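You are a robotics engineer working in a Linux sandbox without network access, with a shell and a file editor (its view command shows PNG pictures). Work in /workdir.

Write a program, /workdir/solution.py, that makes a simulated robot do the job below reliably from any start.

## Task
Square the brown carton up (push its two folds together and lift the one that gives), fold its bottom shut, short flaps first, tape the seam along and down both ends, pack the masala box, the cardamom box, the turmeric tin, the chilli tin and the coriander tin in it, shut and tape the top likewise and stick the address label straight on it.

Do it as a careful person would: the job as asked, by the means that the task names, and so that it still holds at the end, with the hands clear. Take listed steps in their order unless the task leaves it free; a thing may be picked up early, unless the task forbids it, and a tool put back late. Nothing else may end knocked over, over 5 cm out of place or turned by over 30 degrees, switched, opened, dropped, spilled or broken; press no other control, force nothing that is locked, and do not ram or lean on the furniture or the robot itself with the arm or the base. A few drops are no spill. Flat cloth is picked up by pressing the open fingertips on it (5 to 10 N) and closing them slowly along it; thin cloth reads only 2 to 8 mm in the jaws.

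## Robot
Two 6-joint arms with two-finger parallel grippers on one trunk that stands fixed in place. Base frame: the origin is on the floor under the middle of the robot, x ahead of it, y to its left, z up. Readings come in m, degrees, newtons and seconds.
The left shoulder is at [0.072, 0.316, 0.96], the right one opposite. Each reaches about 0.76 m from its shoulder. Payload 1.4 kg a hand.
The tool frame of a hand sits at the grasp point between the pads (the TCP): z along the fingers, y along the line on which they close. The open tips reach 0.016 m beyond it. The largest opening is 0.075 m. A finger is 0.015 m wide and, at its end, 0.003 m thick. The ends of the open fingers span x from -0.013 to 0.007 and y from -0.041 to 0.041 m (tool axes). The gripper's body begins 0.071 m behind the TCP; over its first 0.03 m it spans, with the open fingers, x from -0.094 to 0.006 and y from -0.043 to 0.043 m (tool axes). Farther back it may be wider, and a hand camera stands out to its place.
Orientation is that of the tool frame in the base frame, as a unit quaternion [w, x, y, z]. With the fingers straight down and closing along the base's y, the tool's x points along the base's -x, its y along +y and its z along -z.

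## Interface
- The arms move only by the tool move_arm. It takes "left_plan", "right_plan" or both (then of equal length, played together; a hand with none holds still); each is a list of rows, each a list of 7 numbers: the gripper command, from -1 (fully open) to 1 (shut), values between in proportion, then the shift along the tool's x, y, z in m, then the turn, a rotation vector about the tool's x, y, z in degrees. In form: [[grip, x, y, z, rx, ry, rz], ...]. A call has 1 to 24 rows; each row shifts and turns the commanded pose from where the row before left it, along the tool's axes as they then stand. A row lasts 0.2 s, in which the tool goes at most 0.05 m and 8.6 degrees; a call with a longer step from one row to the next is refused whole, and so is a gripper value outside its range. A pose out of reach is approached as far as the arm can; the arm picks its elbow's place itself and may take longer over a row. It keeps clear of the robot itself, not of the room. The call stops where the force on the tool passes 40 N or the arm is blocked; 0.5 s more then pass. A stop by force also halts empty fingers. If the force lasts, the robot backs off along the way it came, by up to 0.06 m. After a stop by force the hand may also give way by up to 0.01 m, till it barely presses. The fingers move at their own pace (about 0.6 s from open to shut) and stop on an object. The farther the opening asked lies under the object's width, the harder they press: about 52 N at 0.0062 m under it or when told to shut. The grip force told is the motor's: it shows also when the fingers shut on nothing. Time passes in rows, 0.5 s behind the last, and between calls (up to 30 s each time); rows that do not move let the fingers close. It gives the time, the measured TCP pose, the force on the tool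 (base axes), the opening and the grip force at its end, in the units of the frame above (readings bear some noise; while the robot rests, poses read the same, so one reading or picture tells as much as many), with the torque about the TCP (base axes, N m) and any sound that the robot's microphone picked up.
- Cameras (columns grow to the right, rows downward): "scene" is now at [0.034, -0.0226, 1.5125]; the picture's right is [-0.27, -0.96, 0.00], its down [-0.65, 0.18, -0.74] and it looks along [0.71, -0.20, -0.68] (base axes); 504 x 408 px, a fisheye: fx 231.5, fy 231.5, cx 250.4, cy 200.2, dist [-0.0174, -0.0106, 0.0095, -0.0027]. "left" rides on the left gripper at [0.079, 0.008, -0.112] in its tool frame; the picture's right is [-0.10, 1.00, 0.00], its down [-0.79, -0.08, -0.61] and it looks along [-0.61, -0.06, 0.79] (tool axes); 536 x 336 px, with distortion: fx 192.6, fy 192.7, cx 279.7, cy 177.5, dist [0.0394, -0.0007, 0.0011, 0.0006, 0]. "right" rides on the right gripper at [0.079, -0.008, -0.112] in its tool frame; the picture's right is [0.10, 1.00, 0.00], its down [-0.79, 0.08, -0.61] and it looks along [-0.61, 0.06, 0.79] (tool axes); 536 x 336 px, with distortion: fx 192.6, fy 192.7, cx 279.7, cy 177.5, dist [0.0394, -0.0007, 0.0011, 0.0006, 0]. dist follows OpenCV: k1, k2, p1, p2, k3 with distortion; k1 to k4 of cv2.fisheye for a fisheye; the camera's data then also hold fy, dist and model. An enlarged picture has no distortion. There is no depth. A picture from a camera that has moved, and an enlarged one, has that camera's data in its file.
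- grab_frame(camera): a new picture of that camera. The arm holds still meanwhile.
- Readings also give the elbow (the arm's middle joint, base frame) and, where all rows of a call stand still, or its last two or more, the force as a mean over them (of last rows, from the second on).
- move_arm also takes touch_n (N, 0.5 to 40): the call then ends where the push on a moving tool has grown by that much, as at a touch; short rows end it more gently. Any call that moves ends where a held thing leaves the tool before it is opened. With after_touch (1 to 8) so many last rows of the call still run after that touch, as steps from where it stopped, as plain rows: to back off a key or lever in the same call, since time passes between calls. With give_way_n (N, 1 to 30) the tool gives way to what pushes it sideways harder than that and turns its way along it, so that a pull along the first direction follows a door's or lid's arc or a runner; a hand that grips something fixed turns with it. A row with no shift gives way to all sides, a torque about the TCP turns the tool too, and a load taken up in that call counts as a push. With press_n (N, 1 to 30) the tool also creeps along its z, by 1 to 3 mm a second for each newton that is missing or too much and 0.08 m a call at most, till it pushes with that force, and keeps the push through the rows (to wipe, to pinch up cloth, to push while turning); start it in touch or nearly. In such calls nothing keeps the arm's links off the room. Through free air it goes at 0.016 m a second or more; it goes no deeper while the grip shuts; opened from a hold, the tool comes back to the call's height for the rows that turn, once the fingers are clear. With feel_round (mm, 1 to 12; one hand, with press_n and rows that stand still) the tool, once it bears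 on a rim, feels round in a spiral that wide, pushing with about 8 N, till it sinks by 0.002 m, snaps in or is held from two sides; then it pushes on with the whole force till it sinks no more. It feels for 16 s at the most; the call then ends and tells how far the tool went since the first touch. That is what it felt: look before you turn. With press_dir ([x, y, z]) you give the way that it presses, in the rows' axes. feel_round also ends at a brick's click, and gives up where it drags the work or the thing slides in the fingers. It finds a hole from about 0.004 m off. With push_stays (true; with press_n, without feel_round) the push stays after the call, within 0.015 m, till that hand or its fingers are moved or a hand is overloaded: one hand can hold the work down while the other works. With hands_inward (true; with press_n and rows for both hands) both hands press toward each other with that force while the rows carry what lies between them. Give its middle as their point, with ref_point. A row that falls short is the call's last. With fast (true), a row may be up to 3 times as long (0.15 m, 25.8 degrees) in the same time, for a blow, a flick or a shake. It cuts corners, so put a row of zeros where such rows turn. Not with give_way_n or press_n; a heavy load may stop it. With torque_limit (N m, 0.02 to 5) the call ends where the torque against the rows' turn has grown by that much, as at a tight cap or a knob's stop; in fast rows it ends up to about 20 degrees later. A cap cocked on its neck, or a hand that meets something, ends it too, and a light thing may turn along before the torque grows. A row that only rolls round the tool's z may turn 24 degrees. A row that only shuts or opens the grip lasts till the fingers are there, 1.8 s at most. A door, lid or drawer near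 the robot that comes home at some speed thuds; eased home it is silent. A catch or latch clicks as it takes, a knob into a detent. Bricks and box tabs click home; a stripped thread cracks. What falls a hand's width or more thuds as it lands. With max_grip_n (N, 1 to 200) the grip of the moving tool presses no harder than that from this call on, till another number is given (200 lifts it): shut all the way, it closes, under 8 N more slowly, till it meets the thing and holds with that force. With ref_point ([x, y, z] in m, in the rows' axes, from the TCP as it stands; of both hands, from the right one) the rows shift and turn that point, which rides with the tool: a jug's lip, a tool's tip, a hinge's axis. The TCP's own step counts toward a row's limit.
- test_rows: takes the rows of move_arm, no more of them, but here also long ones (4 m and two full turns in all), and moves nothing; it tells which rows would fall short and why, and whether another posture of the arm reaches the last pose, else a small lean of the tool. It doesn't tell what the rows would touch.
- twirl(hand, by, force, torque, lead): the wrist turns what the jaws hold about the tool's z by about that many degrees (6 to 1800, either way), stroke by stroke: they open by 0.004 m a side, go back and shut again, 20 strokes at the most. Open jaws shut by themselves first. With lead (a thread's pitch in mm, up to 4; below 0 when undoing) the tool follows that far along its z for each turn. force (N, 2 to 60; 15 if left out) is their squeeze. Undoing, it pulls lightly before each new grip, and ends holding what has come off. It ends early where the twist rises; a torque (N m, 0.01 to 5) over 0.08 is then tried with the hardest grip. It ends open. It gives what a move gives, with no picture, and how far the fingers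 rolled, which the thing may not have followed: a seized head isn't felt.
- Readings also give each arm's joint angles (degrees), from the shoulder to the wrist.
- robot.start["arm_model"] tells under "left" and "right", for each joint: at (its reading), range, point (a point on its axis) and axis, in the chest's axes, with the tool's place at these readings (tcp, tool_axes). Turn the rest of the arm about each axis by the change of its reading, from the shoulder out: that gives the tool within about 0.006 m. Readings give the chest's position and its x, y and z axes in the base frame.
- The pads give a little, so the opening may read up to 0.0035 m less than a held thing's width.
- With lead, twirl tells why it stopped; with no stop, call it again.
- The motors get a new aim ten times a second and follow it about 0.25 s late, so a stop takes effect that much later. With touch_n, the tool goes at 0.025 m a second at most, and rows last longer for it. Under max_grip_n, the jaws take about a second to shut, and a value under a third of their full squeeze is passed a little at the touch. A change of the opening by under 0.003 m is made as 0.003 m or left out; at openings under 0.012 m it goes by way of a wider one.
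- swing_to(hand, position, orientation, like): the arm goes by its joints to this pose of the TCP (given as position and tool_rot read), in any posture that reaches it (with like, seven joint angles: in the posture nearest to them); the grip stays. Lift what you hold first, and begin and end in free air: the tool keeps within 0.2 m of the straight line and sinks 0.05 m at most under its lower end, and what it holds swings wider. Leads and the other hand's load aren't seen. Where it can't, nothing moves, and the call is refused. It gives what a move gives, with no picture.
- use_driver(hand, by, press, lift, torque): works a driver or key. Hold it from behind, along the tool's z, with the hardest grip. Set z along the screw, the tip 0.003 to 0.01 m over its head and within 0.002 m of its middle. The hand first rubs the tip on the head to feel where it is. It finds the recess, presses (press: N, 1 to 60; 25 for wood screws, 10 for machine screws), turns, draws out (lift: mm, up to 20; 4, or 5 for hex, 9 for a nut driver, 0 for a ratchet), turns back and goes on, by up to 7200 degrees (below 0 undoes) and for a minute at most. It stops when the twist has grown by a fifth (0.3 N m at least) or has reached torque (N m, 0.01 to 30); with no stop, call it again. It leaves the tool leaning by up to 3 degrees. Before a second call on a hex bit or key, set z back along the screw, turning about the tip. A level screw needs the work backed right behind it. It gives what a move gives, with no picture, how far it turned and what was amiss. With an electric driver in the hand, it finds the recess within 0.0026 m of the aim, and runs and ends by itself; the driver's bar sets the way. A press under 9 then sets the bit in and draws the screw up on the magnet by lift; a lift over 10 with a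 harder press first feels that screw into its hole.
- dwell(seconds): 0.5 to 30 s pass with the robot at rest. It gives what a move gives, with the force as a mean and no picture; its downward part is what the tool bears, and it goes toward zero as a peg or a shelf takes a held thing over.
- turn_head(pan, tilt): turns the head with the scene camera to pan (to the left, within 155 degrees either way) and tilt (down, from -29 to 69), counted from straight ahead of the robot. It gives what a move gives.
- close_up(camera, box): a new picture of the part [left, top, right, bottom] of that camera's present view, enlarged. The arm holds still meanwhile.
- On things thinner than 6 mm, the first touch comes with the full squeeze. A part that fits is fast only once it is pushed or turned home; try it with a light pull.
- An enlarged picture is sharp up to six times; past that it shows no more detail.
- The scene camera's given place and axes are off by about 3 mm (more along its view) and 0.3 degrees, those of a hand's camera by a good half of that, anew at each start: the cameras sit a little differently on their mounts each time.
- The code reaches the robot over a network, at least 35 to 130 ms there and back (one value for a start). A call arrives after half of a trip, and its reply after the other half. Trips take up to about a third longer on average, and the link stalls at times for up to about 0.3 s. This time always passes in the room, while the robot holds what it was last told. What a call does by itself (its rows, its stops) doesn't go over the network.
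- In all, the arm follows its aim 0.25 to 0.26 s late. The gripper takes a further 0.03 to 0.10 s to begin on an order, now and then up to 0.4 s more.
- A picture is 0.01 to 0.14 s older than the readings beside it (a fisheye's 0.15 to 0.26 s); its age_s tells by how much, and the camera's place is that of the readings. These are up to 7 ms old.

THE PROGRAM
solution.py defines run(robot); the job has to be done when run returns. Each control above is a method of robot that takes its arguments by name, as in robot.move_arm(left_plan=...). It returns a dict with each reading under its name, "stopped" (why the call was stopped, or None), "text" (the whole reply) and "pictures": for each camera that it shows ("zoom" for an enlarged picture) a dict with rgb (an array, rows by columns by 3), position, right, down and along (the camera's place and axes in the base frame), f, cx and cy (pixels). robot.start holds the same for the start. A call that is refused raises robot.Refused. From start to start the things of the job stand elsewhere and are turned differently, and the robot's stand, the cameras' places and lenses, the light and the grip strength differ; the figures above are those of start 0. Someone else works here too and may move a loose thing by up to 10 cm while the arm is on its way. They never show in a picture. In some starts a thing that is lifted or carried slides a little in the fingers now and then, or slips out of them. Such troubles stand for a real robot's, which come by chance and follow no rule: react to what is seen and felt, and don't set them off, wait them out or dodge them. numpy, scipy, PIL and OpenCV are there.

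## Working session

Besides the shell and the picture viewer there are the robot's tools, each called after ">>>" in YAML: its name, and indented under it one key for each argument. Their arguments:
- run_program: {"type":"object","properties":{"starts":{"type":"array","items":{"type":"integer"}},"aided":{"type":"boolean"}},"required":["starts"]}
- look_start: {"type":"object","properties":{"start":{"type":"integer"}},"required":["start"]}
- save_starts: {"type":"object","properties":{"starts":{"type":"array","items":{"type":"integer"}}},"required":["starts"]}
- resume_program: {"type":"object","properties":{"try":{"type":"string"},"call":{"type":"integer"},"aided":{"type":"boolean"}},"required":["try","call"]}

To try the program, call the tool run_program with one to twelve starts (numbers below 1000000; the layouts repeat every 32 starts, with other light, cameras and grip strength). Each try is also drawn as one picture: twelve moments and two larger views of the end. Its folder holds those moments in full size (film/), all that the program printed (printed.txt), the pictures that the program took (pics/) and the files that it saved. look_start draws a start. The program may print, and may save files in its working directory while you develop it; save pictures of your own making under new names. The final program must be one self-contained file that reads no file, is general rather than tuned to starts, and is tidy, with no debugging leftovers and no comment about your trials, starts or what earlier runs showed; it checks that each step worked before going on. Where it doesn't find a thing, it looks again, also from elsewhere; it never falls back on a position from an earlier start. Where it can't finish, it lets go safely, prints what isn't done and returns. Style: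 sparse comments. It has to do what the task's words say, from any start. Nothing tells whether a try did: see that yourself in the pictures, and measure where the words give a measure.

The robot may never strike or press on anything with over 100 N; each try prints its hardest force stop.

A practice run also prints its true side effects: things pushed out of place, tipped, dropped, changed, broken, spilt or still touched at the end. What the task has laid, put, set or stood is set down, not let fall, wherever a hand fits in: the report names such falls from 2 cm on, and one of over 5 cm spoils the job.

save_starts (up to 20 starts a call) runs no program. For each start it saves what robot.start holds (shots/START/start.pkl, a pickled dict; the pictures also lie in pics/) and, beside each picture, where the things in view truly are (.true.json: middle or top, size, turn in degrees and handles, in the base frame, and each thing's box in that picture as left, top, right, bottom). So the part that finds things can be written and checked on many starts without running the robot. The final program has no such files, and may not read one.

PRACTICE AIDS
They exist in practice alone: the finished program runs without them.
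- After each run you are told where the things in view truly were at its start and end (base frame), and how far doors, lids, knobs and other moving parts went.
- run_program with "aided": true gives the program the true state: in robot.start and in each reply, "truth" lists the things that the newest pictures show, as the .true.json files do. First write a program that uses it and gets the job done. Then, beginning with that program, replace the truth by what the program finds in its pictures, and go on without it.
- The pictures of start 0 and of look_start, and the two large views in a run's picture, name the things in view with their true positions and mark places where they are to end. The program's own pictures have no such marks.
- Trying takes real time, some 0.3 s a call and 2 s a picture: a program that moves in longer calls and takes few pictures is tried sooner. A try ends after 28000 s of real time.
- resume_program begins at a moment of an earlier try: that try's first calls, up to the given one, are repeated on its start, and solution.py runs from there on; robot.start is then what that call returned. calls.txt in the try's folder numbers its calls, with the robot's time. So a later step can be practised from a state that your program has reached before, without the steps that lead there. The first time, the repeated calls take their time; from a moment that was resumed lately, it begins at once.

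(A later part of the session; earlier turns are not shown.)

>>> run_program:
  starts: [240,242,243,244,245,246,247,248,249,250,251,252]
  aided: true

```text
start 240: the program ran to its end; ended at 1818 s after 849 calls; force stops 0; side effects: none; picture: runs/153_start240/film.png
truly, at the start (base frame, m): brown carton middle [0.461, 0.041, 0.742], turned -86.0 degrees; masala box middle [0.44, 0.517, 0.758], turned -88.0 degrees; brown carton inside top [0.417, 0.038, 0.818], turned -86.0 degrees; cardamom box middle [0.684, 0.34, 0.758], turned -21.0 degrees; turmeric tin middle [0.406, 0.28, 0.76], turned 53.0 degrees; chilli tin middle [0.499, 0.299, 0.76], turned -104.0 degrees; coriander tin middle [0.645, 0.072, 0.76], turned 161.0 degrees; address label middle [0.595, -0.447, 0.815], turned -126.0 degrees; brown carton right bottom flap middle [0.391, -0.149, 0.744], turned to -0.0 degrees (shut 90.0, open 0.0); red tape gun middle [0.538, -0.281, 0.769], turned 2.0 degrees; brown carton back bottom flap middle [0.384, -0.115, 0.751], turned to 0.0 degrees (shut 90.0, open 0.0); label feeder middle [0.616, -0.463, 0.777], turned -126.0 degrees; brown carton back wall middle [0.473, -0.108, 0.751], turned to 178.0 degrees (shut 90.0, open 0.0)
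truly, at the end (base frame, m): brown carton middle [0.406, 0.074, 0.792], turned 24.0 degrees; coriander tin middle [0.424, -0.002, 0.766], turned -150.0 degrees; address label middle [0.597, -0.45, 0.815], turned -130.0 degrees
truly, parts that move: brown carton right bottom flap turns from 90 (shut) to 0 (open) degrees: -0 at the start, -0 to 172 on the way, 89.8 at the end; brown carton back bottom flap turns from 90 (shut) to 0 (open) degrees: 0 at the start, -26.2 to 90.5 on the way, 90 at the end; brown carton back wall turns from 90 (shut) to 0 (open) degrees: 178 at the start, 45 to 178 on the way, 92.5 at the end; brown carton left bottom flap turns from 90 (shut) to 0 (open) degrees: 0 at the start, -0.3 to 172 on the way, 89.7 at the end; brown carton front bottom flap turns from 90 (shut) to 0 (open) degrees: 0 at the start, -4.3 to 90.5 on the way, 90 at the end; brown carton left wall turns from 90 (shut) to 0 (open) degrees: 2 at the start, 2 to 135 on the way, 87.5 at the end; brown carton left top flap turns from 90 (shut) to 0 (open) degrees: 0 at the start, -71.4 to 115.4 on the way, 90 at the end; brown carton front top flap turns from 90 (shut) to 0 (open) degrees: 0 at the start, -75.4 to 90.3 on the way, 90.3 at the end
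FAILED stick_label left hand out of reach, approached as far as the arm can

start 242: the program ran to its end; ended at 1856 s after 878 calls; force stops 0; side effects: none; picture: runs/153_start242/film.png
truly, at the start (base frame, m): brown carton middle [0.432, 0.093, 0.742], turned -83.0 degrees; masala box middle [0.344, 0.291, 0.758], turned -139.0 degrees; brown carton inside top [0.388, 0.088, 0.818], turned -83.0 degrees; cardamom box middle [0.543, 0.33, 0.758], turned -26.0 degrees; turmeric tin middle [0.456, 0.517, 0.76], turned 68.0 degrees; chilli tin middle [0.601, 0.501, 0.76], turned -167.0 degrees; coriander tin middle [0.63, 0.204, 0.76], turned -175.0 degrees; address label middle [0.521, -0.416, 0.815], turned -78.0 degrees; brown carton back bottom flap middle [0.363, -0.067, 0.751], turned to 0.0 degrees (shut 90.0, open 0.0); brown carton front bottom flap middle [0.344, 0.082, 0.742], turned to 0.0 degrees (shut 90.0, open 0.0); brown carton left bottom flap middle [0.344, 0.117, 0.748], turned to 0.0 degrees (shut 90.0, open 0.0); brown carton back wall middle [0.451, -0.056, 0.751], turned to 178.0 degrees (shut 90.0, open 0.0); brown carton left wall middle [0.428, 0.128, 0.748], turned to 2.0 degrees (shut 90.0, open 0.0); brown carton back top flap middle [0.539, -0.045, 0.751], turned to 0.0 degrees (shut 90.0, open 0.0); brown carton front top flap middle [0.521, 0.104, 0.742], turned to 0.0 degrees (shut 90.0, open 0.0); brown carton left top flap middle [0.512, 0.138, 0.748], turned to 0.0 degrees (shut 90.0, open 0.0)
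truly, at the end (base frame, m): brown carton middle [0.415, 0.059, 0.792], turned 24.0 degrees; coriander tin middle [0.425, -0.02, 0.767], turned -143.0 degrees; address label middle [0.454, -0.041, 0.845], turned -68.0 degrees
truly, parts that move: brown carton back bottom flap turns from 90 (shut) to 0 (open) degrees: 0 at the start, -22 to 90.5 on the way, 90 at the end; brown carton front bottom flap turns from 90 (shut) to 0 (open) degrees: 0 at the start, -3.9 to 90.5 on the way, 90 at the end; brown carton left bottom flap turns from 90 (shut) to 0 (open) degrees: 0 at the start, 0 to 172 on the way, 89.7 at the end; brown carton back wall turns from 90 (shut) to 0 (open) degrees: 178 at the start, 45 to 178 on the way, 92.6 at the end; brown carton left wall turns from 90 (shut) to 0 (open) degrees: 2 at the start, 2 to 101.6 on the way, 87.4 at the end; brown carton back top flap turns from 90 (shut) to 0 (open) degrees: 0 at the start, -83.8 to 90.3 on the way, 90.2 at the end; brown carton front top flap turns from 90 (shut) to 0 (open) degrees: 0 at the start, -78.4 to 90.3 on the way, 90.2 at the end; brown carton left top flap turns from 90 (shut) to 0 (open) degrees: 0 at the start, -77.8 to 117.3 on the way, 89.9 at the end

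start 243: the program ran to its end; ended at 1789 s after 838 calls; force stops 0; side effects: none; picture: runs/153_start243/film.png
truly, at the start (base frame, m): brown carton middle [0.392, 0.097, 0.742], turned -86.0 degrees; masala box middle [0.497, 0.435, 0.758], turned 90.0 degrees; brown carton inside top [0.347, 0.094, 0.818], turned -86.0 degrees; cardamom box middle [0.52, 0.278, 0.758], turned 136.0 degrees; turmeric tin middle [0.415, 0.307, 0.76], turned -88.0 degrees; chilli tin middle [0.666, 0.24, 0.76], turned -39.0 degrees; coriander tin middle [0.395, 0.392, 0.76], turned 104.0 degrees; address label middle [0.497, -0.418, 0.815], turned -62.0 degrees; label feeder middle [0.52, -0.406, 0.777], turned -62.0 degrees; brown carton left wall middle [0.389, 0.132, 0.748], turned to 2.0 degrees (shut 90.0, open 0.0); brown carton left bottom flap middle [0.304, 0.126, 0.748], turned to 0.0 degrees (shut 90.0, open 0.0); red tape gun middle [0.488, -0.231, 0.769], turned 2.0 degrees; brown carton left top flap middle [0.474, 0.138, 0.748], turned to 0.0 degrees (shut 90.0, open 0.0); brown carton front bottom flap middle [0.303, 0.091, 0.742], turned to 0.0 degrees (shut 90.0, open 0.0); brown carton right bottom flap middle [0.32, -0.094, 0.744], turned to -0.0 degrees (shut 90.0, open 0.0); brown carton front top flap middle [0.48, 0.103, 0.742], turned to 0.0 degrees (shut 90.0, open 0.0)
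truly, at the end (base frame, m): brown carton middle [0.41, 0.068, 0.792], turned 26.0 degrees; coriander tin middle [0.429, -0.005, 0.766], turned 116.0 degrees; address label middle [0.499, -0.419, 0.815], turned -62.0 degrees
truly, parts that move: brown carton left wall turns from 90 (shut) to 0 (open) degrees: 2 at the start, 2 to 103.4 on the way, 87.5 at the end; brown carton left bottom flap turns from 90 (shut) to 0 (open) degrees: 0 at the start, -0.4 to 172 on the way, 89.7 at the end; brown carton left top flap turns from 90 (shut) to 0 (open) degrees: 0 at the start, -78.3 to 108.2 on the way, 89.9 at the end; brown carton front bottom flap turns from 90 (shut) to 0 (open) degrees: 0 at the start, -4.9 to 90.5 on the way, 90 at the end; brown carton right bottom flap turns from 90 (shut) to 0 (open) degrees: -0 at the start, -0 to 172 on the way, 89.9 at the end; brown carton front top flap turns from 90 (shut) to 0 (open) degrees: 0 at the start, -77.7 to 90.3 on the way, 90.3 at the end; brown carton right wall turns from 90 (shut) to 0 (open) degrees: 2 at the start, 2 to 135 on the way, 87.5 at the end; brown carton back bottom flap turns from 90 (shut) to 0 (open) degrees: 0 at the start, -28.6 to 90.5 on the way, 90 at the end
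FAILED stick_label left hand out of reach, approached as far as the arm can

start 244: the program ran to its end; ended at 1549 s after 740 calls; force stops 0; side effects: none; picture: runs/153_start244/film.png
truly, at the start (base frame, m): brown carton middle [0.432, 0.101, 0.742], turned -94.0 degrees; masala box middle [0.459, 0.318, 0.758], turned 59.0 degrees; brown carton inside top [0.387, 0.104, 0.818], turned -94.0 degrees; cardamom box middle [0.59, 0.348, 0.758], turned -17.0 degrees; turmeric tin middle [0.633, 0.09, 0.76], turned 166.0 degrees; chilli tin middle [0.295, 0.357, 0.76], turned 134.0 degrees; coriander tin middle [0.485, 0.443, 0.76], turned -11.0 degrees; address label middle [0.472, -0.471, 0.815], turned -101.0 degrees; red tape gun middle [0.438, -0.281, 0.769], turned 2.0 degrees; label feeder middle [0.498, -0.476, 0.777], turned -101.0 degrees; brown carton left bottom flap middle [0.349, 0.141, 0.748], turned to 0.0 degrees (shut 90.0, open 0.0); brown carton left wall middle [0.434, 0.136, 0.748], turned to 2.0 degrees (shut 90.0, open 0.0); brown carton front bottom flap middle [0.343, 0.107, 0.742], turned to 0.0 degrees (shut 90.0, open 0.0); brown carton left top flap middle [0.519, 0.13, 0.748], turned to 0.0 degrees (shut 90.0, open 0.0); brown carton front top flap middle [0.521, 0.095, 0.742], turned to 0.0 degrees (shut 90.0, open 0.0); brown carton right bottom flap middle [0.335, -0.078, 0.744], turned to -0.0 degrees (shut 90.0, open 0.0)
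truly, at the end (base frame, m): brown carton middle [0.393, 0.061, 0.792], turned 31.0 degrees; coriander tin middle [0.42, -0.017, 0.766], turned -1.0 degrees; address label middle [0.449, -0.028, 0.845], turned -60.0 degrees
truly, parts that move: brown carton left bottom flap turns from 90 (shut) to 0 (open) degrees: 0 at the start, 0 to 172 on the way, 89.7 at the end; brown carton left wall turns from 90 (shut) to 0 (open) degrees: 2 at the start, 2 to 103.1 on the way, 87.6 at the end; brown carton front bottom flap turns from 90 (shut) to 0 (open) degrees: 0 at the start, -5.6 to 90.5 on the way, 90 at the end; brown carton left top flap turns from 90 (shut) to 0 (open) degrees: 0 at the start, -74 to 114.6 on the way, 90 at the end; brown carton front top flap turns from 90 (shut) to 0 (open) degrees: 0 at the start, -69.1 to 90.3 on the way, 90.3 at the end; brown carton right bottom flap turns from 90 (shut) to 0 (open) degrees: -0 at the start, -0 to 172 on the way, 89.9 at the end; brown carton right wall turns from 90 (shut) to 0 (open) degrees: 2 at the start, 2 to 135 on the way, 87.6 at the end; brown carton back bottom flap turns from 90 (shut) to 0 (open) degrees: 0 at the start, -32.7 to 90.5 on the way, 90 at the end

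start 245: the program ran to its end; ended at 1852 s after 856 calls; force stops 0; side effects: none; picture: runs/153_start245/film.png
truly, at the start (base frame, m): brown carton middle [0.375, 0.081, 0.742], turned -13.0 degrees; masala box middle [0.499, 0.587, 0.758], turned 155.0 degrees; brown carton inside top [0.365, 0.037, 0.818], turned -13.0 degrees; cardamom box middle [0.339, 0.391, 0.758], turned 91.0 degrees; turmeric tin middle [0.5, 0.338, 0.76], turned -35.0 degrees; chilli tin middle [0.597, 0.399, 0.76], turned -106.0 degrees; coriander tin middle [0.247, 0.606, 0.76], turned -8.0 degrees; address label middle [0.324, -0.373, 0.815], turned -89.0 degrees; brown carton left bottom flap middle [0.321, 0.006, 0.748], turned to 0.0 degrees (shut 90.0, open 0.0); brown carton left wall middle [0.34, 0.089, 0.748], turned to 2.0 degrees (shut 90.0, open 0.0); brown carton front bottom flap middle [0.355, -0.006, 0.742], turned to 0.0 degrees (shut 90.0, open 0.0); brown carton left top flap middle [0.36, 0.172, 0.748], turned to 0.0 degrees (shut 90.0, open 0.0); brown carton front top flap middle [0.395, 0.167, 0.742], turned to 0.0 degrees (shut 90.0, open 0.0); brown carton back bottom flap middle [0.501, -0.039, 0.751], turned to 0.0 degrees (shut 90.0, open 0.0); red tape gun middle [0.388, -0.181, 0.769], turned 2.0 degrees; brown carton back wall middle [0.521, 0.047, 0.751], turned to 178.0 degrees (shut 90.0, open 0.0)
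truly, at the end (base frame, m): brown carton middle [0.384, 0.074, 0.792], turned 33.0 degrees; coriander tin middle [0.342, -0.008, 0.768], turned -36.0 degrees; address label middle [0.43, -0.013, 0.845], turned -57.0 degrees; label feeder middle [0.35, -0.372, 0.777], turned -89.0 degrees
truly, parts that move: brown carton left bottom flap turns from 90 (shut) to 0 (open) degrees: 0 at the start, 0 to 172 on the way, 89.7 at the end; brown carton left wall turns from 90 (shut) to 0 (open) degrees: 2 at the start, 2 to 103.3 on the way, 87.5 at the end; brown carton front bottom flap turns from 90 (shut) to 0 (open) degrees: 0 at the start, -3.6 to 90.5 on the way, 90 at the end; brown carton left top flap turns from 90 (shut) to 0 (open) degrees: 0 at the start, -77.9 to 115.2 on the way, 90 at the end; brown carton front top flap turns from 90 (shut) to 0 (open) degrees: 0 at the start, -72.2 to 90.3 on the way, 90.3 at the end; brown carton back bottom flap turns from 90 (shut) to 0 (open) degrees: 0 at the start, -31.2 to 90.5 on the way, 90 at the end; brown carton back wall turns from 90 (shut) to 0 (open) degrees: 178 at the start, 45 to 178 on the way, 92.5 at the end; brown carton back top flap turns from 90 (shut) to 0 (open) degrees: 0 at the start, -78.3 to 90.3 on the way, 90.3 at the end

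start 246: the program ran to its end; ended at 1727 s after 785 calls; force stops 0; side effects: none; picture: runs/153_start246/film.png
truly, at the start (base frame, m): brown carton middle [0.464, 0.146, 0.742], turned -93.0 degrees; masala box middle [0.533, 0.547, 0.758], turned 33.0 degrees; brown carton inside top [0.42, 0.148, 0.818], turned -93.0 degrees; cardamom box middle [0.57, 0.317, 0.758], turned 162.0 degrees; turmeric tin middle [0.628, 0.15, 0.76], turned 90.0 degrees; chilli tin middle [0.447, 0.321, 0.76], turned -114.0 degrees; coriander tin middle [0.455, 0.428, 0.76], turned 31.0 degrees; address label middle [0.5, -0.396, 0.815], turned -103.0 degrees; brown carton back bottom flap middle [0.368, 0.001, 0.751], turned to 0.0 degrees (shut 90.0, open 0.0); brown carton back wall middle [0.456, -0.004, 0.751], turned to 178.0 degrees (shut 90.0, open 0.0); brown carton front bottom flap middle [0.375, 0.15, 0.742], turned to 0.0 degrees (shut 90.0, open 0.0); brown carton left bottom flap middle [0.381, 0.185, 0.748], turned to 0.0 degrees (shut 90.0, open 0.0); brown carton back top flap middle [0.545, -0.009, 0.751], turned to 0.0 degrees (shut 90.0, open 0.0); brown carton left wall middle [0.466, 0.181, 0.748], turned to 2.0 degrees (shut 90.0, open 0.0); red tape gun middle [0.488, -0.231, 0.769], turned 2.0 degrees; brown carton front top flap middle [0.553, 0.141, 0.742], turned to 0.0 degrees (shut 90.0, open 0.0)
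truly, at the end (base frame, m): brown carton middle [0.403, 0.075, 0.792], turned 32.0 degrees; coriander tin middle [0.431, 0.004, 0.766], turned 19.0 degrees; address label middle [0.501, -0.397, 0.815], turned -103.0 degrees
truly, parts that move: brown carton back bottom flap turns from 90 (shut) to 0 (open) degrees: 0 at the start, -17.9 to 90.5 on the way, 90 at the end; brown carton back wall turns from 90 (shut) to 0 (open) degrees: 178 at the start, 45 to 178 on the way, 92.5 at the end; brown carton front bottom flap turns from 90 (shut) to 0 (open) degrees: 0 at the start, -4.3 to 90.5 on the way, 90 at the end; brown carton left bottom flap turns from 90 (shut) to 0 (open) degrees: 0 at the start, 0 to 172 on the way, 89.7 at the end; brown carton back top flap turns from 90 (shut) to 0 (open) degrees: 0 at the start, -76.8 to 90.3 on the way, 90.3 at the end; brown carton left wall turns from 90 (shut) to 0 (open) degrees: 2 at the start, 2 to 109.8 on the way, 87.5 at the end; brown carton front top flap turns from 90 (shut) to 0 (open) degrees: 0 at the start, -72.4 to 90.3 on the way, 90.3 at the end; brown carton left top flap turns from 90 (shut) to 0 (open) degrees: 0 at the start, -78.7 to 117.5 on the way, 90 at the end
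FAILED stick_label left hand out of reach, approached as far as the arm can

start 247: the program ran to its end; ended at 1683 s after 821 calls; force stops 0; side effects: none; picture: runs/153_start247/film.png
truly, at the start (base frame, m): brown carton middle [0.365, 0.075, 0.742], turned -90.0 degrees; masala box middle [0.475, 0.44, 0.758], turned -114.0 degrees; brown carton inside top [0.32, 0.075, 0.818], turned -90.0 degrees; cardamom box middle [0.565, 0.265, 0.758], turned -167.0 degrees; turmeric tin middle [0.266, 0.244, 0.76], turned 123.0 degrees; chilli tin middle [0.292, 0.399, 0.76], turned -24.0 degrees; coriander tin middle [0.366, 0.296, 0.76], turned -136.0 degrees; address label middle [0.355, -0.43, 0.815], turned -90.0 degrees; label feeder middle [0.381, -0.43, 0.777], turned -90.0 degrees; red tape gun middle [0.388, -0.281, 0.769], turned 2.0 degrees; brown carton left bottom flap middle [0.28, 0.11, 0.748], turned to 0.0 degrees (shut 90.0, open 0.0); brown carton right bottom flap middle [0.28, -0.11, 0.744], turned to -0.0 degrees (shut 90.0, open 0.0); brown carton right wall middle [0.365, -0.11, 0.744], turned to 2.0 degrees (shut 90.0, open 0.0); brown carton left wall middle [0.365, 0.11, 0.748], turned to 2.0 degrees (shut 90.0, open 0.0); brown carton front bottom flap middle [0.276, 0.075, 0.742], turned to 0.0 degrees (shut 90.0, open 0.0); brown carton back bottom flap middle [0.276, -0.075, 0.751], turned to 0.0 degrees (shut 90.0, open 0.0)
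truly, at the end (base frame, m): brown carton middle [0.396, 0.078, 0.792], turned 28.0 degrees; coriander tin middle [0.419, -0.003, 0.772], turned -61.0 degrees; address label middle [0.445, -0.014, 0.845], turned -62.0 degrees; label feeder middle [0.381, -0.43, 0.777], turned -90.0 degrees
truly, parts that move: brown carton left bottom flap turns from 90 (shut) to 0 (open) degrees: 0 at the start, -0.1 to 172 on the way, 89.7 at the end; brown carton right bottom flap turns from 90 (shut) to 0 (open) degrees: -0 at the start, -0 to 172 on the way, 89.8 at the end; brown carton right wall turns from 90 (shut) to 0 (open) degrees: 2 at the start, 2 to 103.5 on the way, 87.4 at the end; brown carton left wall turns from 90 (shut) to 0 (open) degrees: 2 at the start, 2 to 135 on the way, 87.4 at the end; brown carton front bottom flap turns from 90 (shut) to 0 (open) degrees: 0 at the start, -3.8 to 90.5 on the way, 90 at the end; brown carton back bottom flap turns from 90 (shut) to 0 (open) degrees: 0 at the start, -31.1 to 90.5 on the way, 90 at the end; brown carton right top flap turns from 90 (shut) to 0 (open) degrees: -0 at the start, -77 to 115.4 on the way, 89.9 at the end; brown carton back wall turns from 90 (shut) to 0 (open) degrees: 178 at the start, 45 to 178 on the way, 92.6 at the end

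start 248: the program ran to its end; ended at 1734 s after 843 calls; force stops 0; side effects: none; picture: runs/153_start248/film.png
truly, at the start (base frame, m): brown carton middle [0.409, 0.13, 0.742], turned -104.0 degrees; masala box middle [0.337, 0.451, 0.758], turned 41.0 degrees; brown carton inside top [0.366, 0.141, 0.818], turned -104.0 degrees; cardamom box middle [0.614, 0.327, 0.758], turned -95.0 degrees; turmeric tin middle [0.431, 0.306, 0.76], turned -154.0 degrees; chilli tin middle [0.251, 0.238, 0.76], turned -153.0 degrees; coriander tin middle [0.609, 0.196, 0.76], turned 167.0 degrees; brown carton back bottom flap middle [0.287, 0.006, 0.751], turned to 0.0 degrees (shut 90.0, open 0.0); brown carton back wall middle [0.373, -0.016, 0.751], turned to 178.0 degrees (shut 90.0, open 0.0); brown carton left bottom flap middle [0.336, 0.184, 0.748], turned to 0.0 degrees (shut 90.0, open 0.0); brown carton back top flap middle [0.459, -0.037, 0.751], turned to 0.0 degrees (shut 90.0, open 0.0); brown carton front bottom flap middle [0.323, 0.151, 0.742], turned to 0.0 degrees (shut 90.0, open 0.0); brown carton left wall middle [0.418, 0.164, 0.748], turned to 2.0 degrees (shut 90.0, open 0.0); brown carton left top flap middle [0.5, 0.143, 0.748], turned to 0.0 degrees (shut 90.0, open 0.0); brown carton front top flap middle [0.496, 0.108, 0.742], turned to 0.0 degrees (shut 90.0, open 0.0); red tape gun middle [0.388, -0.331, 0.769], turned 2.0 degrees
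truly, at the end (base frame, m): brown carton middle [0.402, 0.055, 0.792], turned 26.0 degrees; coriander tin middle [0.409, -0.015, 0.767], turned -157.0 degrees; address label middle [0.27, -0.523, 0.815], turned -62.0 degrees; label feeder middle [0.291, -0.51, 0.777], turned -61.0 degrees
truly, parts that move: brown carton back bottom flap turns from 90 (shut) to 0 (open) degrees: 0 at the start, -28.7 to 90.5 on the way, 90 at the end; brown carton back wall turns from 90 (shut) to 0 (open) degrees: 178 at the start, 45 to 178 on the way, 92.5 at the end; brown carton left bottom flap turns from 90 (shut) to 0 (open) degrees: 0 at the start, 0 to 172 on the way, 89.7 at the end; brown carton back top flap turns from 90 (shut) to 0 (open) degrees: 0 at the start, -80.9 to 90.3 on the way, 90.2 at the end; brown carton front bottom flap turns from 90 (shut) to 0 (open) degrees: 0 at the start, -3.9 to 90.5 on the way, 90 at the end; brown carton left wall turns from 90 (shut) to 0 (open) degrees: 2 at the start, 2 to 135 on the way, 87.5 at the end; brown carton left top flap turns from 90 (shut) to 0 (open) degrees: 0 at the start, -78.8 to 112.6 on the way, 89.9 at the end; brown carton front top flap turns from 90 (shut) to 0 (open) degrees: 0 at the start, -73.6 to 90.3 on the way, 90.2 at the end

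start 249: the program ran to its end; ended at 1689 s after 814 calls; force stops 0; side effects: none; picture: runs/153_start249/film.png
truly, at the start (base frame, m): brown carton middle [0.465, 0.025, 0.742], turned -90.0 degrees; masala box middle [0.495, 0.335, 0.758], turned -4.0 degrees; brown carton inside top [0.42, 0.025, 0.818], turned -90.0 degrees; cardamom box middle [0.666, 0.088, 0.758], turned -151.0 degrees; turmeric tin middle [0.491, 0.24, 0.76], turned -99.0 degrees; chilli tin middle [0.309, 0.332, 0.76], turned 12.0 degrees; coriander tin middle [0.482, 0.423, 0.76], turned 25.0 degrees; address label middle [0.455, -0.48, 0.815], turned -90.0 degrees; label feeder middle [0.481, -0.48, 0.777], turned -90.0 degrees; red tape gun middle [0.489, -0.331, 0.769], turned 2.0 degrees; brown carton right bottom flap middle [0.38, -0.16, 0.744], turned to -0.0 degrees (shut 90.0, open 0.0); brown carton back bottom flap middle [0.376, -0.125, 0.751], turned to 0.0 degrees (shut 90.0, open 0.0); brown carton right wall middle [0.465, -0.16, 0.744], turned to 2.0 degrees (shut 90.0, open 0.0); brown carton back wall middle [0.465, -0.125, 0.751], turned to 178.0 degrees (shut 90.0, open 0.0); brown carton back top flap middle [0.554, -0.125, 0.751], turned to 0.0 degrees (shut 90.0, open 0.0)
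truly, at the end (base frame, m): brown carton middle [0.402, 0.07, 0.792], turned 26.0 degrees; coriander tin middle [0.424, -0.012, 0.766], turned 35.0 degrees; address label middle [0.452, -0.022, 0.845], turned -65.0 degrees
truly, parts that move: brown carton right bottom flap turns from 90 (shut) to 0 (open) degrees: -0 at the start, -0.2 to 172 on the way, 89.8 at the end; brown carton back bottom flap turns from 90 (shut) to 0 (open) degrees: 0 at the start, -19.4 to 90.5 on the way, 90 at the end; brown carton right wall turns from 90 (shut) to 0 (open) degrees: 2 at the start, 2 to 100.6 on the way, 87.5 at the end; brown carton back wall turns from 90 (shut) to 0 (open) degrees: 178 at the start, 45 to 178 on the way, 92.5 at the end; brown carton back top flap turns from 90 (shut) to 0 (open) degrees: 0 at the start, -79.8 to 90.3 on the way, 90.2 at the end; brown carton left bottom flap turns from 90 (shut) to 0 (open) degrees: 0 at the start, 0 to 172 on the way, 89.7 at the end; brown carton front bottom flap turns from 90 (shut) to 0 (open) degrees: 0 at the start, -4.3 to 90.5 on the way, 90 at the end; brown carton left wall turns from 90 (shut) to 0 (open) degrees: 2 at the start, 2 to 135 on the way, 87.5 at the end

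start 250: the program ran to its end; ended at 1005 s after 469 calls; force stops 0; side effects: spice carton is still touched; spice carton back top is still touched; picture: runs/153_start250/film.png
truly, at the start (base frame, m): brown carton middle [0.415, 0.025, 0.742], turned -90.0 degrees; masala box middle [0.545, 0.387, 0.758], turned -44.0 degrees; brown carton inside top [0.37, 0.025, 0.818], turned -90.0 degrees; cardamom box middle [0.6, 0.022, 0.758], turned 141.0 degrees; turmeric tin middle [0.444, 0.411, 0.76], turned 16.0 degrees; chilli tin middle [0.262, 0.298, 0.76], turned 51.0 degrees; coriander tin middle [0.486, 0.285, 0.76], turned -4.0 degrees; address label middle [0.405, -0.48, 0.815], turned -90.0 degrees; label feeder middle [0.431, -0.48, 0.777], turned -90.0 degrees; red tape gun middle [0.438, -0.331, 0.769], turned 2.0 degrees; brown carton right bottom flap middle [0.33, -0.16, 0.744], turned to -0.0 degrees (shut 90.0, open 0.0); brown carton right wall middle [0.415, -0.16, 0.744], turned to 2.0 degrees (shut 90.0, open 0.0); brown carton back bottom flap middle [0.326, -0.125, 0.751], turned to 0.0 degrees (shut 90.0, open 0.0); brown carton back wall middle [0.415, -0.125, 0.751], turned to 178.0 degrees (shut 90.0, open 0.0); brown carton back top flap middle [0.504, -0.125, 0.751], turned to 0.0 degrees (shut 90.0, open 0.0)
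truly, at the end (base frame, m): brown carton middle [-0.036, 0.518, 0.941], turned 149.0 degrees; masala box middle [-0.035, 0.636, 0.916], turned 154.0 degrees; cardamom box middle [-0.068, 0.578, 0.913], turned -29.0 degrees; chilli tin middle [-0.007, 0.544, 0.916], turned 134.0 degrees; coriander tin middle [0.355, 0.376, 0.76], turned 13.0 degrees; address label middle [0.405, -0.48, 0.815], turned -90.0 degrees; brown carton back bottom flap middle [0.02, 0.622, 0.896], turned to 90.3 degrees (shut 90.0, open 0.0); brown carton left wall middle [0.096, 0.529, 0.949], turned to 87.5 degrees (shut 90.0, open 0.0); brown carton front top flap middle [-0.053, 0.496, 1.02], turned to -37.3 degrees (shut 90.0, open 0.0); brown carton back wall middle [0.036, 0.654, 0.948], turned to 92.5 degrees (shut 90.0, open 0.0); brown carton right wall middle [-0.096, 0.643, 0.94], turned to 87.5 degrees (shut 90.0, open 0.0); brown carton left top flap middle [0.11, 0.517, 1.028], turned to -34.2 degrees (shut 90.0, open 0.0); brown carton back top flap middle [0.044, 0.673, 1.029], turned to -39.8 degrees (shut 90.0, open 0.0); brown carton right top flap middle [-0.122, 0.652, 1.016], turned to -38.0 degrees (shut 90.0, open 0.0)
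truly, parts that move: brown carton right bottom flap turns from 90 (shut) to 0 (open) degrees: -0 at the start, -0.2 to 172 on the way, 90 at the end; brown carton right wall turns from 90 (shut) to 0 (open) degrees: 2 at the start, 2 to 100.9 on the way, 87.5 at the end; brown carton back bottom flap turns from 90 (shut) to 0 (open) degrees: 0 at the start, -29.9 to 90.5 on the way, 90.3 at the end; brown carton back wall turns from 90 (shut) to 0 (open) degrees: 178 at the start, 45 to 178 on the way, 92.5 at the end; brown carton back top flap turns from 90 (shut) to 0 (open) degrees: 0 at the start, -79.2 to 1.4 on the way, -39.8 at the end; brown carton left bottom flap turns from 90 (shut) to 0 (open) degrees: 0 at the start, 0 to 172 on the way, 89.9 at the end; brown carton front bottom flap turns from 90 (shut) to 0 (open) degrees: 0 at the start, -4.6 to 90.5 on the way, 90.3 at the end; brown carton left wall turns from 90 (shut) to 0 (open) degrees: 2 at the start, 2 to 135 on the way, 87.5 at the end
FAILED pack the carton is not to be seen

start 251: the program ran to its end; ended at 1759 s after 840 calls; force stops 0; side effects: none; picture: runs/153_start251/film.png
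truly, at the start (base frame, m): brown carton middle [0.4, 0.102, 0.742], turned -96.0 degrees; masala box middle [0.559, 0.461, 0.758], turned 31.0 degrees; brown carton inside top [0.356, 0.107, 0.818], turned -96.0 degrees; cardamom box middle [0.526, 0.33, 0.758], turned 66.0 degrees; turmeric tin middle [0.38, 0.351, 0.76], turned 112.0 degrees; chilli tin middle [0.414, 0.541, 0.76], turned -5.0 degrees; coriander tin middle [0.428, 0.436, 0.76], turned 112.0 degrees; address label middle [0.413, -0.384, 0.815], turned -111.0 degrees; label feeder middle [0.437, -0.393, 0.777], turned -111.0 degrees; red tape gun middle [0.438, -0.231, 0.769], turned 2.0 degrees; brown carton right wall middle [0.379, -0.082, 0.744], turned to 2.0 degrees (shut 90.0, open 0.0); brown carton right bottom flap middle [0.295, -0.072, 0.744], turned to -0.0 degrees (shut 90.0, open 0.0); brown carton back wall middle [0.383, -0.047, 0.751], turned to 178.0 degrees (shut 90.0, open 0.0); brown carton back bottom flap middle [0.295, -0.037, 0.751], turned to 0.0 degrees (shut 90.0, open 0.0); brown carton back top flap middle [0.471, -0.057, 0.751], turned to 0.0 degrees (shut 90.0, open 0.0)
truly, at the end (base frame, m): brown carton middle [0.415, 0.077, 0.792], turned 26.0 degrees; coriander tin middle [0.431, 0.0, 0.766], turned 119.0 degrees; address label middle [0.457, -0.018, 0.845], turned -67.0 degrees
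truly, parts that move: brown carton right wall turns from 90 (shut) to 0 (open) degrees: 2 at the start, 2 to 135 on the way, 87.6 at the end; brown carton right bottom flap turns from 90 (shut) to 0 (open) degrees: -0 at the start, -0 to 172 on the way, 89.8 at the end; brown carton back wall turns from 90 (shut) to 0 (open) degrees: 178 at the start, 45 to 178 on the way, 92.4 at the end; brown carton back bottom flap turns from 90 (shut) to 0 (open) degrees: 0 at the start, -31.2 to 90.5 on the way, 90 at the end; brown carton back top flap turns from 90 (shut) to 0 (open) degrees: 0 at the start, -80 to 90.3 on the way, 90.2 at the end; brown carton front bottom flap turns from 90 (shut) to 0 (open) degrees: 0 at the start, -4.4 to 90.5 on the way, 90 at the end; brown carton left bottom flap turns from 90 (shut) to 0 (open) degrees: 0 at the start, 0 to 172 on the way, 89.7 at the end; brown carton left wall turns from 90 (shut) to 0 (open) degrees: 2 at the start, 2 to 100.2 on the way, 87.6 at the end

start 252: the program ran to its end; ended at 1523 s after 760 calls; force stops 0; side effects: none; picture: runs/153_start252/film.png
truly, at the start (base frame, m): brown carton middle [0.415, 0.075, 0.742], turned -90.0 degrees; masala box middle [0.49, 0.444, 0.758], turned -144.0 degrees; brown carton inside top [0.37, 0.075, 0.818], turned -90.0 degrees; cardamom box middle [0.553, 0.277, 0.758], turned 27.0 degrees; turmeric tin middle [0.27, 0.364, 0.76], turned -55.0 degrees; chilli tin middle [0.374, 0.37, 0.76], turned 18.0 degrees; coriander tin middle [0.624, 0.187, 0.76], turned -115.0 degrees; address label middle [0.405, -0.43, 0.815], turned -90.0 degrees; brown carton back bottom flap middle [0.326, -0.075, 0.751], turned to 0.0 degrees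 (shut 90.0, open 0.0); brown carton front bottom flap middle [0.326, 0.075, 0.742], turned to 0.0 degrees (shut 90.0, open 0.0); brown carton left bottom flap middle [0.33, 0.11, 0.748], turned to 0.0 degrees (shut 90.0, open 0.0); brown carton back wall middle [0.415, -0.075, 0.751], turned to 178.0 degrees (shut 90.0, open 0.0); brown carton left wall middle [0.415, 0.11, 0.748], turned to 2.0 degrees (shut 90.0, open 0.0); brown carton back top flap middle [0.504, -0.075, 0.751], turned to 0.0 degrees (shut 90.0, open 0.0); brown carton front top flap middle [0.504, 0.075, 0.742], turned to 0.0 degrees (shut 90.0, open 0.0); brown carton left top flap middle [0.5, 0.11, 0.748], turned to 0.0 degrees (shut 90.0, open 0.0)
truly, at the end (base frame, m): brown carton middle [0.417, 0.074, 0.792], turned 33.0 degrees; chilli tin middle [0.373, -0.007, 0.768], turned 22.0 degrees; coriander tin middle [0.442, -0.002, 0.766], turned -30.0 degrees; address label middle [0.466, -0.012, 0.845], turned -57.0 degrees
truly, parts that move: brown carton back bottom flap turns from 90 (shut) to 0 (open) degrees: 0 at the start, -31.5 to 90.5 on the way, 90 at the end; brown carton front bottom flap turns from 90 (shut) to 0 (open) degrees: 0 at the start, -3.4 to 90.5 on the way, 90 at the end; brown carton left bottom flap turns from 90 (shut) to 0 (open) degrees: 0 at the start, 0 to 172 on the way, 89.7 at the end; brown carton back wall turns from 90 (shut) to 0 (open) degrees: 178 at the start, 45 to 178 on the way, 92.6 at the end; brown carton left wall turns from 90 (shut) to 0 (open) degrees: 2 at the start, 2 to 135 on the way, 87.4 at the end; brown carton back top flap turns from 90 (shut) to 0 (open) degrees: 0 at the start, -81.8 to 90.3 on the way, 90.3 at the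 end; brown carton front top flap turns from 90 (shut) to 0 (open) degrees: 0 at the start, -76.6 to 90.3 on the way, 90.3 at the end; brown carton left top flap turns from 90 (shut) to 0 (open) degrees: 0 at the start, -75.7 to 114.5 on the way, 90 at the end
```

```bash
cd /workdir; ./sm2 153 | head -120; wc -l dev/*.py | tail -30
```

```text
## 153_start240 UPSET the turmeric tin has been moved; =spread_flaps@403; UPSET pack_one HACK drop masala box; AGAIN the masala box is not in its place in the carton; UPSET pack_one HACK drop chilli tin; AGAIN the chilli tin is not in its place in the carton; =pack@564; AGAIN moved; UPSET fold_long_over () HACK fold; =turn_box@771; UPSET lay_label the label is not in the hand; [t=1686.1] left hand out of reach, : row 8 (row 8: the arm is stretched; short by 0.006 m and 6.0 degrees); [t=1691.7] left hand out of reach, : row 7 (row 7: the arm is stretched; short by 0.007 m and 6.0 degrees); UPSET smooth_label () left hand out of reach,; [t=1723.9] left hand out of reach, : row 8 (row 8: the arm is stretched; short by 0.006 m and 5.0 degrees); [t=1729.3] left hand out of reach, : row 8 (row 8: the arm is stretched; short by 0.007 m and 6.0 degrees); UPSET smooth_label () left hand out of reach,; [t=1762.9] left hand out of reach, : row 8 (row 8: the arm is stretched; short by 0.007 m and 6.0 degrees); [t=1768.6] left hand out of reach, : row 8 (row 8: the arm is stretched; short by 0.006 m and 6.0 degrees); UPSET smooth_label () left hand out of reach,; [t=1801.9] left hand out of reach, : row 8 (row 8: the arm is stretched; short by 0.006 m and 6.0 degrees); [t=1807.9] left hand out of reach, : row 8 (row 8: the arm is stretched; short by 0.006 m and 6.0 degrees); UPSET smooth_label () left hand out of reach,; FAILED stick_label left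 hand out of reach,; 
## 153_start242 =tape_seam@342; POSTURE upside down; =spread_flaps@437; [t=1030.1] heard: thud; UPSET pack_one HACK drop cardamom box; AGAIN the cardamom box is not in its place in the carton; AGAIN the cardamom box is not in its place in the carton; AGAIN the cardamom box is not in its place in the carton; [t=1156.5] heard: thud; UPSET pack_one HACK drop turmeric tin; AGAIN the turmeric tin is not in its place in the carton; AGAIN the turmeric tin is not in its place in the carton; =pack@631; UPSET fold_long_over () HACK fold; =stick_label@878
## 153_start243 =square@116; UPSET move_gun 3 (right hand): the held thing left the tool; AGAIN the tape gun is not in its place; =spread_flaps@433; [t=974.6] heard: thud; UPSET pack_one HACK drop masala box; AGAIN the masala box is not in its place in the carton; UPSET pack_one HACK drop cardamom box; AGAIN the cardamom box is not in its place in the carton; =pack@598; UPSET fold_long_over () HACK fold; =turn_box@786; UPSET lay_label the label is not in the hand; TIGHT route left [ 0.077 -0.008 -0.008] press_label; [t=1691.9] left hand out of reach, : row 17 (row 17: the arm is stretched; short by 0.004 m and 4.0 degrees); TIGHT route left [ 0.035 -0.008 -0.008] press_label; [t=1697.8] left hand out of reach, : row 8 (row 8: the arm is stretched; short by 0.005 m and 6.0 degrees); UPSET smooth_label () left hand out of reach,; TIGHT route left [ 0.084 -0.008 -0.008] press_label; [t=1717.7] left hand out of reach, : row 17 (row 17: the arm is stretched; short by 0.005 m and 5.0 degrees); TIGHT route left [ 0.032 -0.008 -0.008] press_label; [t=1724.2] left hand out of reach, : row 9 (row 9: the arm is stretched; short by 0.005 m and 5.0 degrees); UPSET smooth_label () left hand out of reach,; TIGHT route left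 [ 0.084 -0.008 -0.008] press_label; [t=1744.9] left hand out of reach, : row 18 (row 18: the arm is stretched; short by 0.004 m and 5.0 degrees); TIGHT route left [ 0.034 -0.008 -0.008] press_label; [t=1751.4] left hand out of reach, : row 9 (row 9: the arm is stretched; short by 0.005 m and 5.0 degrees); UPSET smooth_label () left hand out of reach,; TIGHT route left [ 0.084 -0.008 -0.008] press_label; [t=1771.2] left hand out of reach, : row 17 (row 17: the arm is stretched; short by 0.006 m and 5.0 degrees); TIGHT route left [ 0.034 -0.008 -0.008] press_label; [t=1777.7] left hand out of reach, : row 9 (row 9: the arm is stretched; short by 0.006 m and 5.0 degrees); UPSET smooth_label () left hand out of reach,; FAILED stick_label left hand out of reach,; 
## 153_start244 =spread_flaps@394; [t=907.4] heard: thud; UPSET pack_one HACK drop masala box; AGAIN the masala box is not in its place in the carton; UPSET pack_one HACK drop chilli tin; AGAIN the chilli tin is not in its place in the carton; =stick_label@740
## 153_start245 =spread_flaps@416; [t=978.2] heard: thud; UPSET pack_one HACK drop masala box; AGAIN the masala box is not in its place in the carton; UPSET pack_one HACK drop turmeric tin; AGAIN the turmeric tin is not in its place in the carton; =pack@569; UPSET steer_box the right hand has no room beside the robot; UPSET steer_box the right hand has no room beside the robot; UPSET steer_box the right hand has no room beside the robot; UPSET steer_box the right hand has no room beside the robot; UPSET steer_box the right hand has no room beside the robot; UPSET steer_box the right hand has no room beside the robot; UPSET steer_box the right hand has no room beside the robot; UPSET steer_box the right hand has no room beside the robot; UPSET steer_box the right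 hand has no room beside the robot; UPSET steer_box the right hand has no room beside the robot; UPSET steer_box the right hand has no room beside the robot; UPSET steer_box the right hand has no room beside the robot; =turn_box@780; UPSET lay_label the label is not in the hand; TIGHT route right [ 0.051 -0.024 -0.024] rest; AGAIN the label is not on the carton; =stick_label@856
## 153_start246 UPSET the coriander tin has been moved; =spread_flaps@424; UPSET pack_one HACK drop cardamom box; AGAIN the cardamom box is not in its place in the carton; [t=1102.1] heard: thud; UPSET pack_one HACK drop turmeric tin; AGAIN the turmeric tin is not in its place in the carton; =turn_box@717; UPSET lay_label the label is not in the hand; [t=1600.1] left hand out of reach, : row 19 (row 19: the arm is stretched; short by 0.008 m and 7.0 degrees); [t=1604.2] left hand out of reach, : row 17 (row 17: the arm is stretched; short by 0.008 m and 6.0 degrees); UPSET smooth_label () left hand out of reach,; [t=1636.0] left hand out of reach, : row 19 (row 19: the arm is stretched; short by 0.008 m and 7.0 degrees); [t=1640.2] left hand out of reach, : row 17 (row 17: the arm is stretched; short by 0.008 m and 7.0 degrees); UPSET smooth_label () left hand out of reach,; [t=1674.7] left hand out of reach, : row 20 (row 20: the arm is stretched; short by 0.008 m and 6.0 degrees); [t=1678.7] left hand out of reach, : row 17 (row 17: the arm is stretched; short by 0.008 m and 6.0 degrees); UPSET smooth_label () left hand out of reach,; [t=1712.3] left hand out of reach, : row 19 (row 19: the arm is stretched; short by 0.007 m and 6.0 degrees); [t=1716.3] left hand out of reach, : row 17 (row 17: the arm is stretched; short by 0.008 m and 7.0 degrees); UPSET smooth_label () left hand out of reach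,; FAILED stick_label left hand out of reach,; 
## 153_start247 =tape_seam@323; POSTURE upside down; =turn_over@370; fetch 651,-102,919 -90 -119 9 0; UPSET fetch_box the flap was missed; fetch 641,-44,919 -96 -119 14 0; UPSET fetch_box the flap was missed; fetch 523,9,919 -93 -119 0 0; =spread_flaps@438; [t=1012.4] heard: thud; UPSET pack_one HACK drop cardamom box; AGAIN the cardamom box is not in its place in the carton; UPSET pack_one HACK drop coriander tin; AGAIN the coriander tin is not in its place in the carton; AGAIN the coriander tin is not in its place in the carton; =stick_label@821
## 153_start248 UPSET the chilli tin has been moved; =spread_flaps@409; UPSET pack_one HACK drop masala box; AGAIN the masala box is not in its place in the carton; AGAIN the masala box is not in its place in the carton; AGAIN the masala box is not in its place in the carton; UPSET pack_one HACK drop turmeric tin; AGAIN the turmeric tin is not in its place in the carton; AGAIN the turmeric tin is not in its place in the carton; AGAIN the turmeric tin is not in its place in the carton; =pack@606; UPSET fold_long_over () HACK fold; =turn_box@798; UPSET lay_label the label is not in the hand; TIGHT route left [ 0.022 -0.01 -0.01 ] press_label; TIGHT route left [-0.008 -0.038 -0.038] press_label; =stick_label@843
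## 153_start249 =spread_flaps@399; [t=937.3] heard: thud; UPSET pack_one HACK drop cardamom box; AGAIN the cardamom box is not in its place in the carton; AGAIN the cardamom box is not in its place in the carton; AGAIN the cardamom box is not in its place in the carton; [t=1100.1] heard: thud; UPSET pack_one HACK drop chilli tin; AGAIN the chilli tin is not in its place in the carton; =pack@570; UPSET fold_long_over () HACK fold; =shut_top@627; [t=1491.0] right hand out of reach, : row 1 (row 1: the arm can't take that pose from this posture; short by 0.0 m and 3.0 d; UPSET lay_tape right hand out of reach,; =stick_label@814
## 153_start250 =spread_flaps@382; [t=968.4] heard: thud; UPSET pack_one HACK drop chilli tin; AGAIN the chilli tin is not in its place in the carton; FAILED pack the carton is not to be seen; 
## 153_start251 UPSET 5 (left hand): the held thing left the tool; =shut_bottom@275; TIGHT route right [ 0.034 -0.009 -0.009] take_gun; =spread_flaps@426; UPSET pack_one HACK drop masala box; AGAIN the masala box is not in its place in the carton; [t=1031.1] heard: thud; UPSET pack_one HACK drop cardamom box; AGAIN the cardamom box is not in its place in the carton; [t=1095.0] heard: thud; UPSET pack_one 10 (left hand): the held thing left the tool; AGAIN the turmeric tin is not in its place in the carton; UPSET pack_one the coriander tin has been moved; AGAIN the coriander tin is not in its place in the carton; UPSET pack_one 2 (left hand): the held thing left the tool; AGAIN the coriander tin is not in its place in the carton; =pack@592; AGAIN moved; UPSET fold_long_over () HACK fold; =stick_label@840
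## 153_start252 =spread_flaps@386; UPSET pack_one the masala box has been moved; AGAIN the masala box is not in its place in the carton; [t=882.6] heard: thud; UPSET pack_one HACK drop cardamom box; AGAIN the cardamom box is not in its place in the carton; AGAIN the cardamom box is not in its place in the carton; [t=1043.2] heard: thud; UPSET pack_one HACK drop coriander tin; AGAIN the coriander tin is not in its place in the carton; =stick_label@760
    22 dev/t70.py
     5 dev/t71.py
    19 dev/t72.py
    13 dev/t73.py
    36 dev/t74.py
    29 dev/t75.py
    48 dev/t76.py
    10 dev/t77.py
     8 dev/t80.py
    24 dev/t81.py
    13 dev/t82.py
    23 dev/t83.py
    19 dev/t84.py
     5 dev/t85.py
    14 dev/t86.py
    29 dev/t87.py
    11 dev/t88.py
     4 dev/t89.py
    17 dev/t90.py
    15 dev/t91.py
     8 dev/t92.py
    16 dev/t93.py
    16 dev/t94.py
    19 dev/t95.py
    31 dev/t96.py
    20 dev/t97.py
     9 dev/t98.py
     9 dev/t99.py
    14 dev/tapes.py
  4434 total
```

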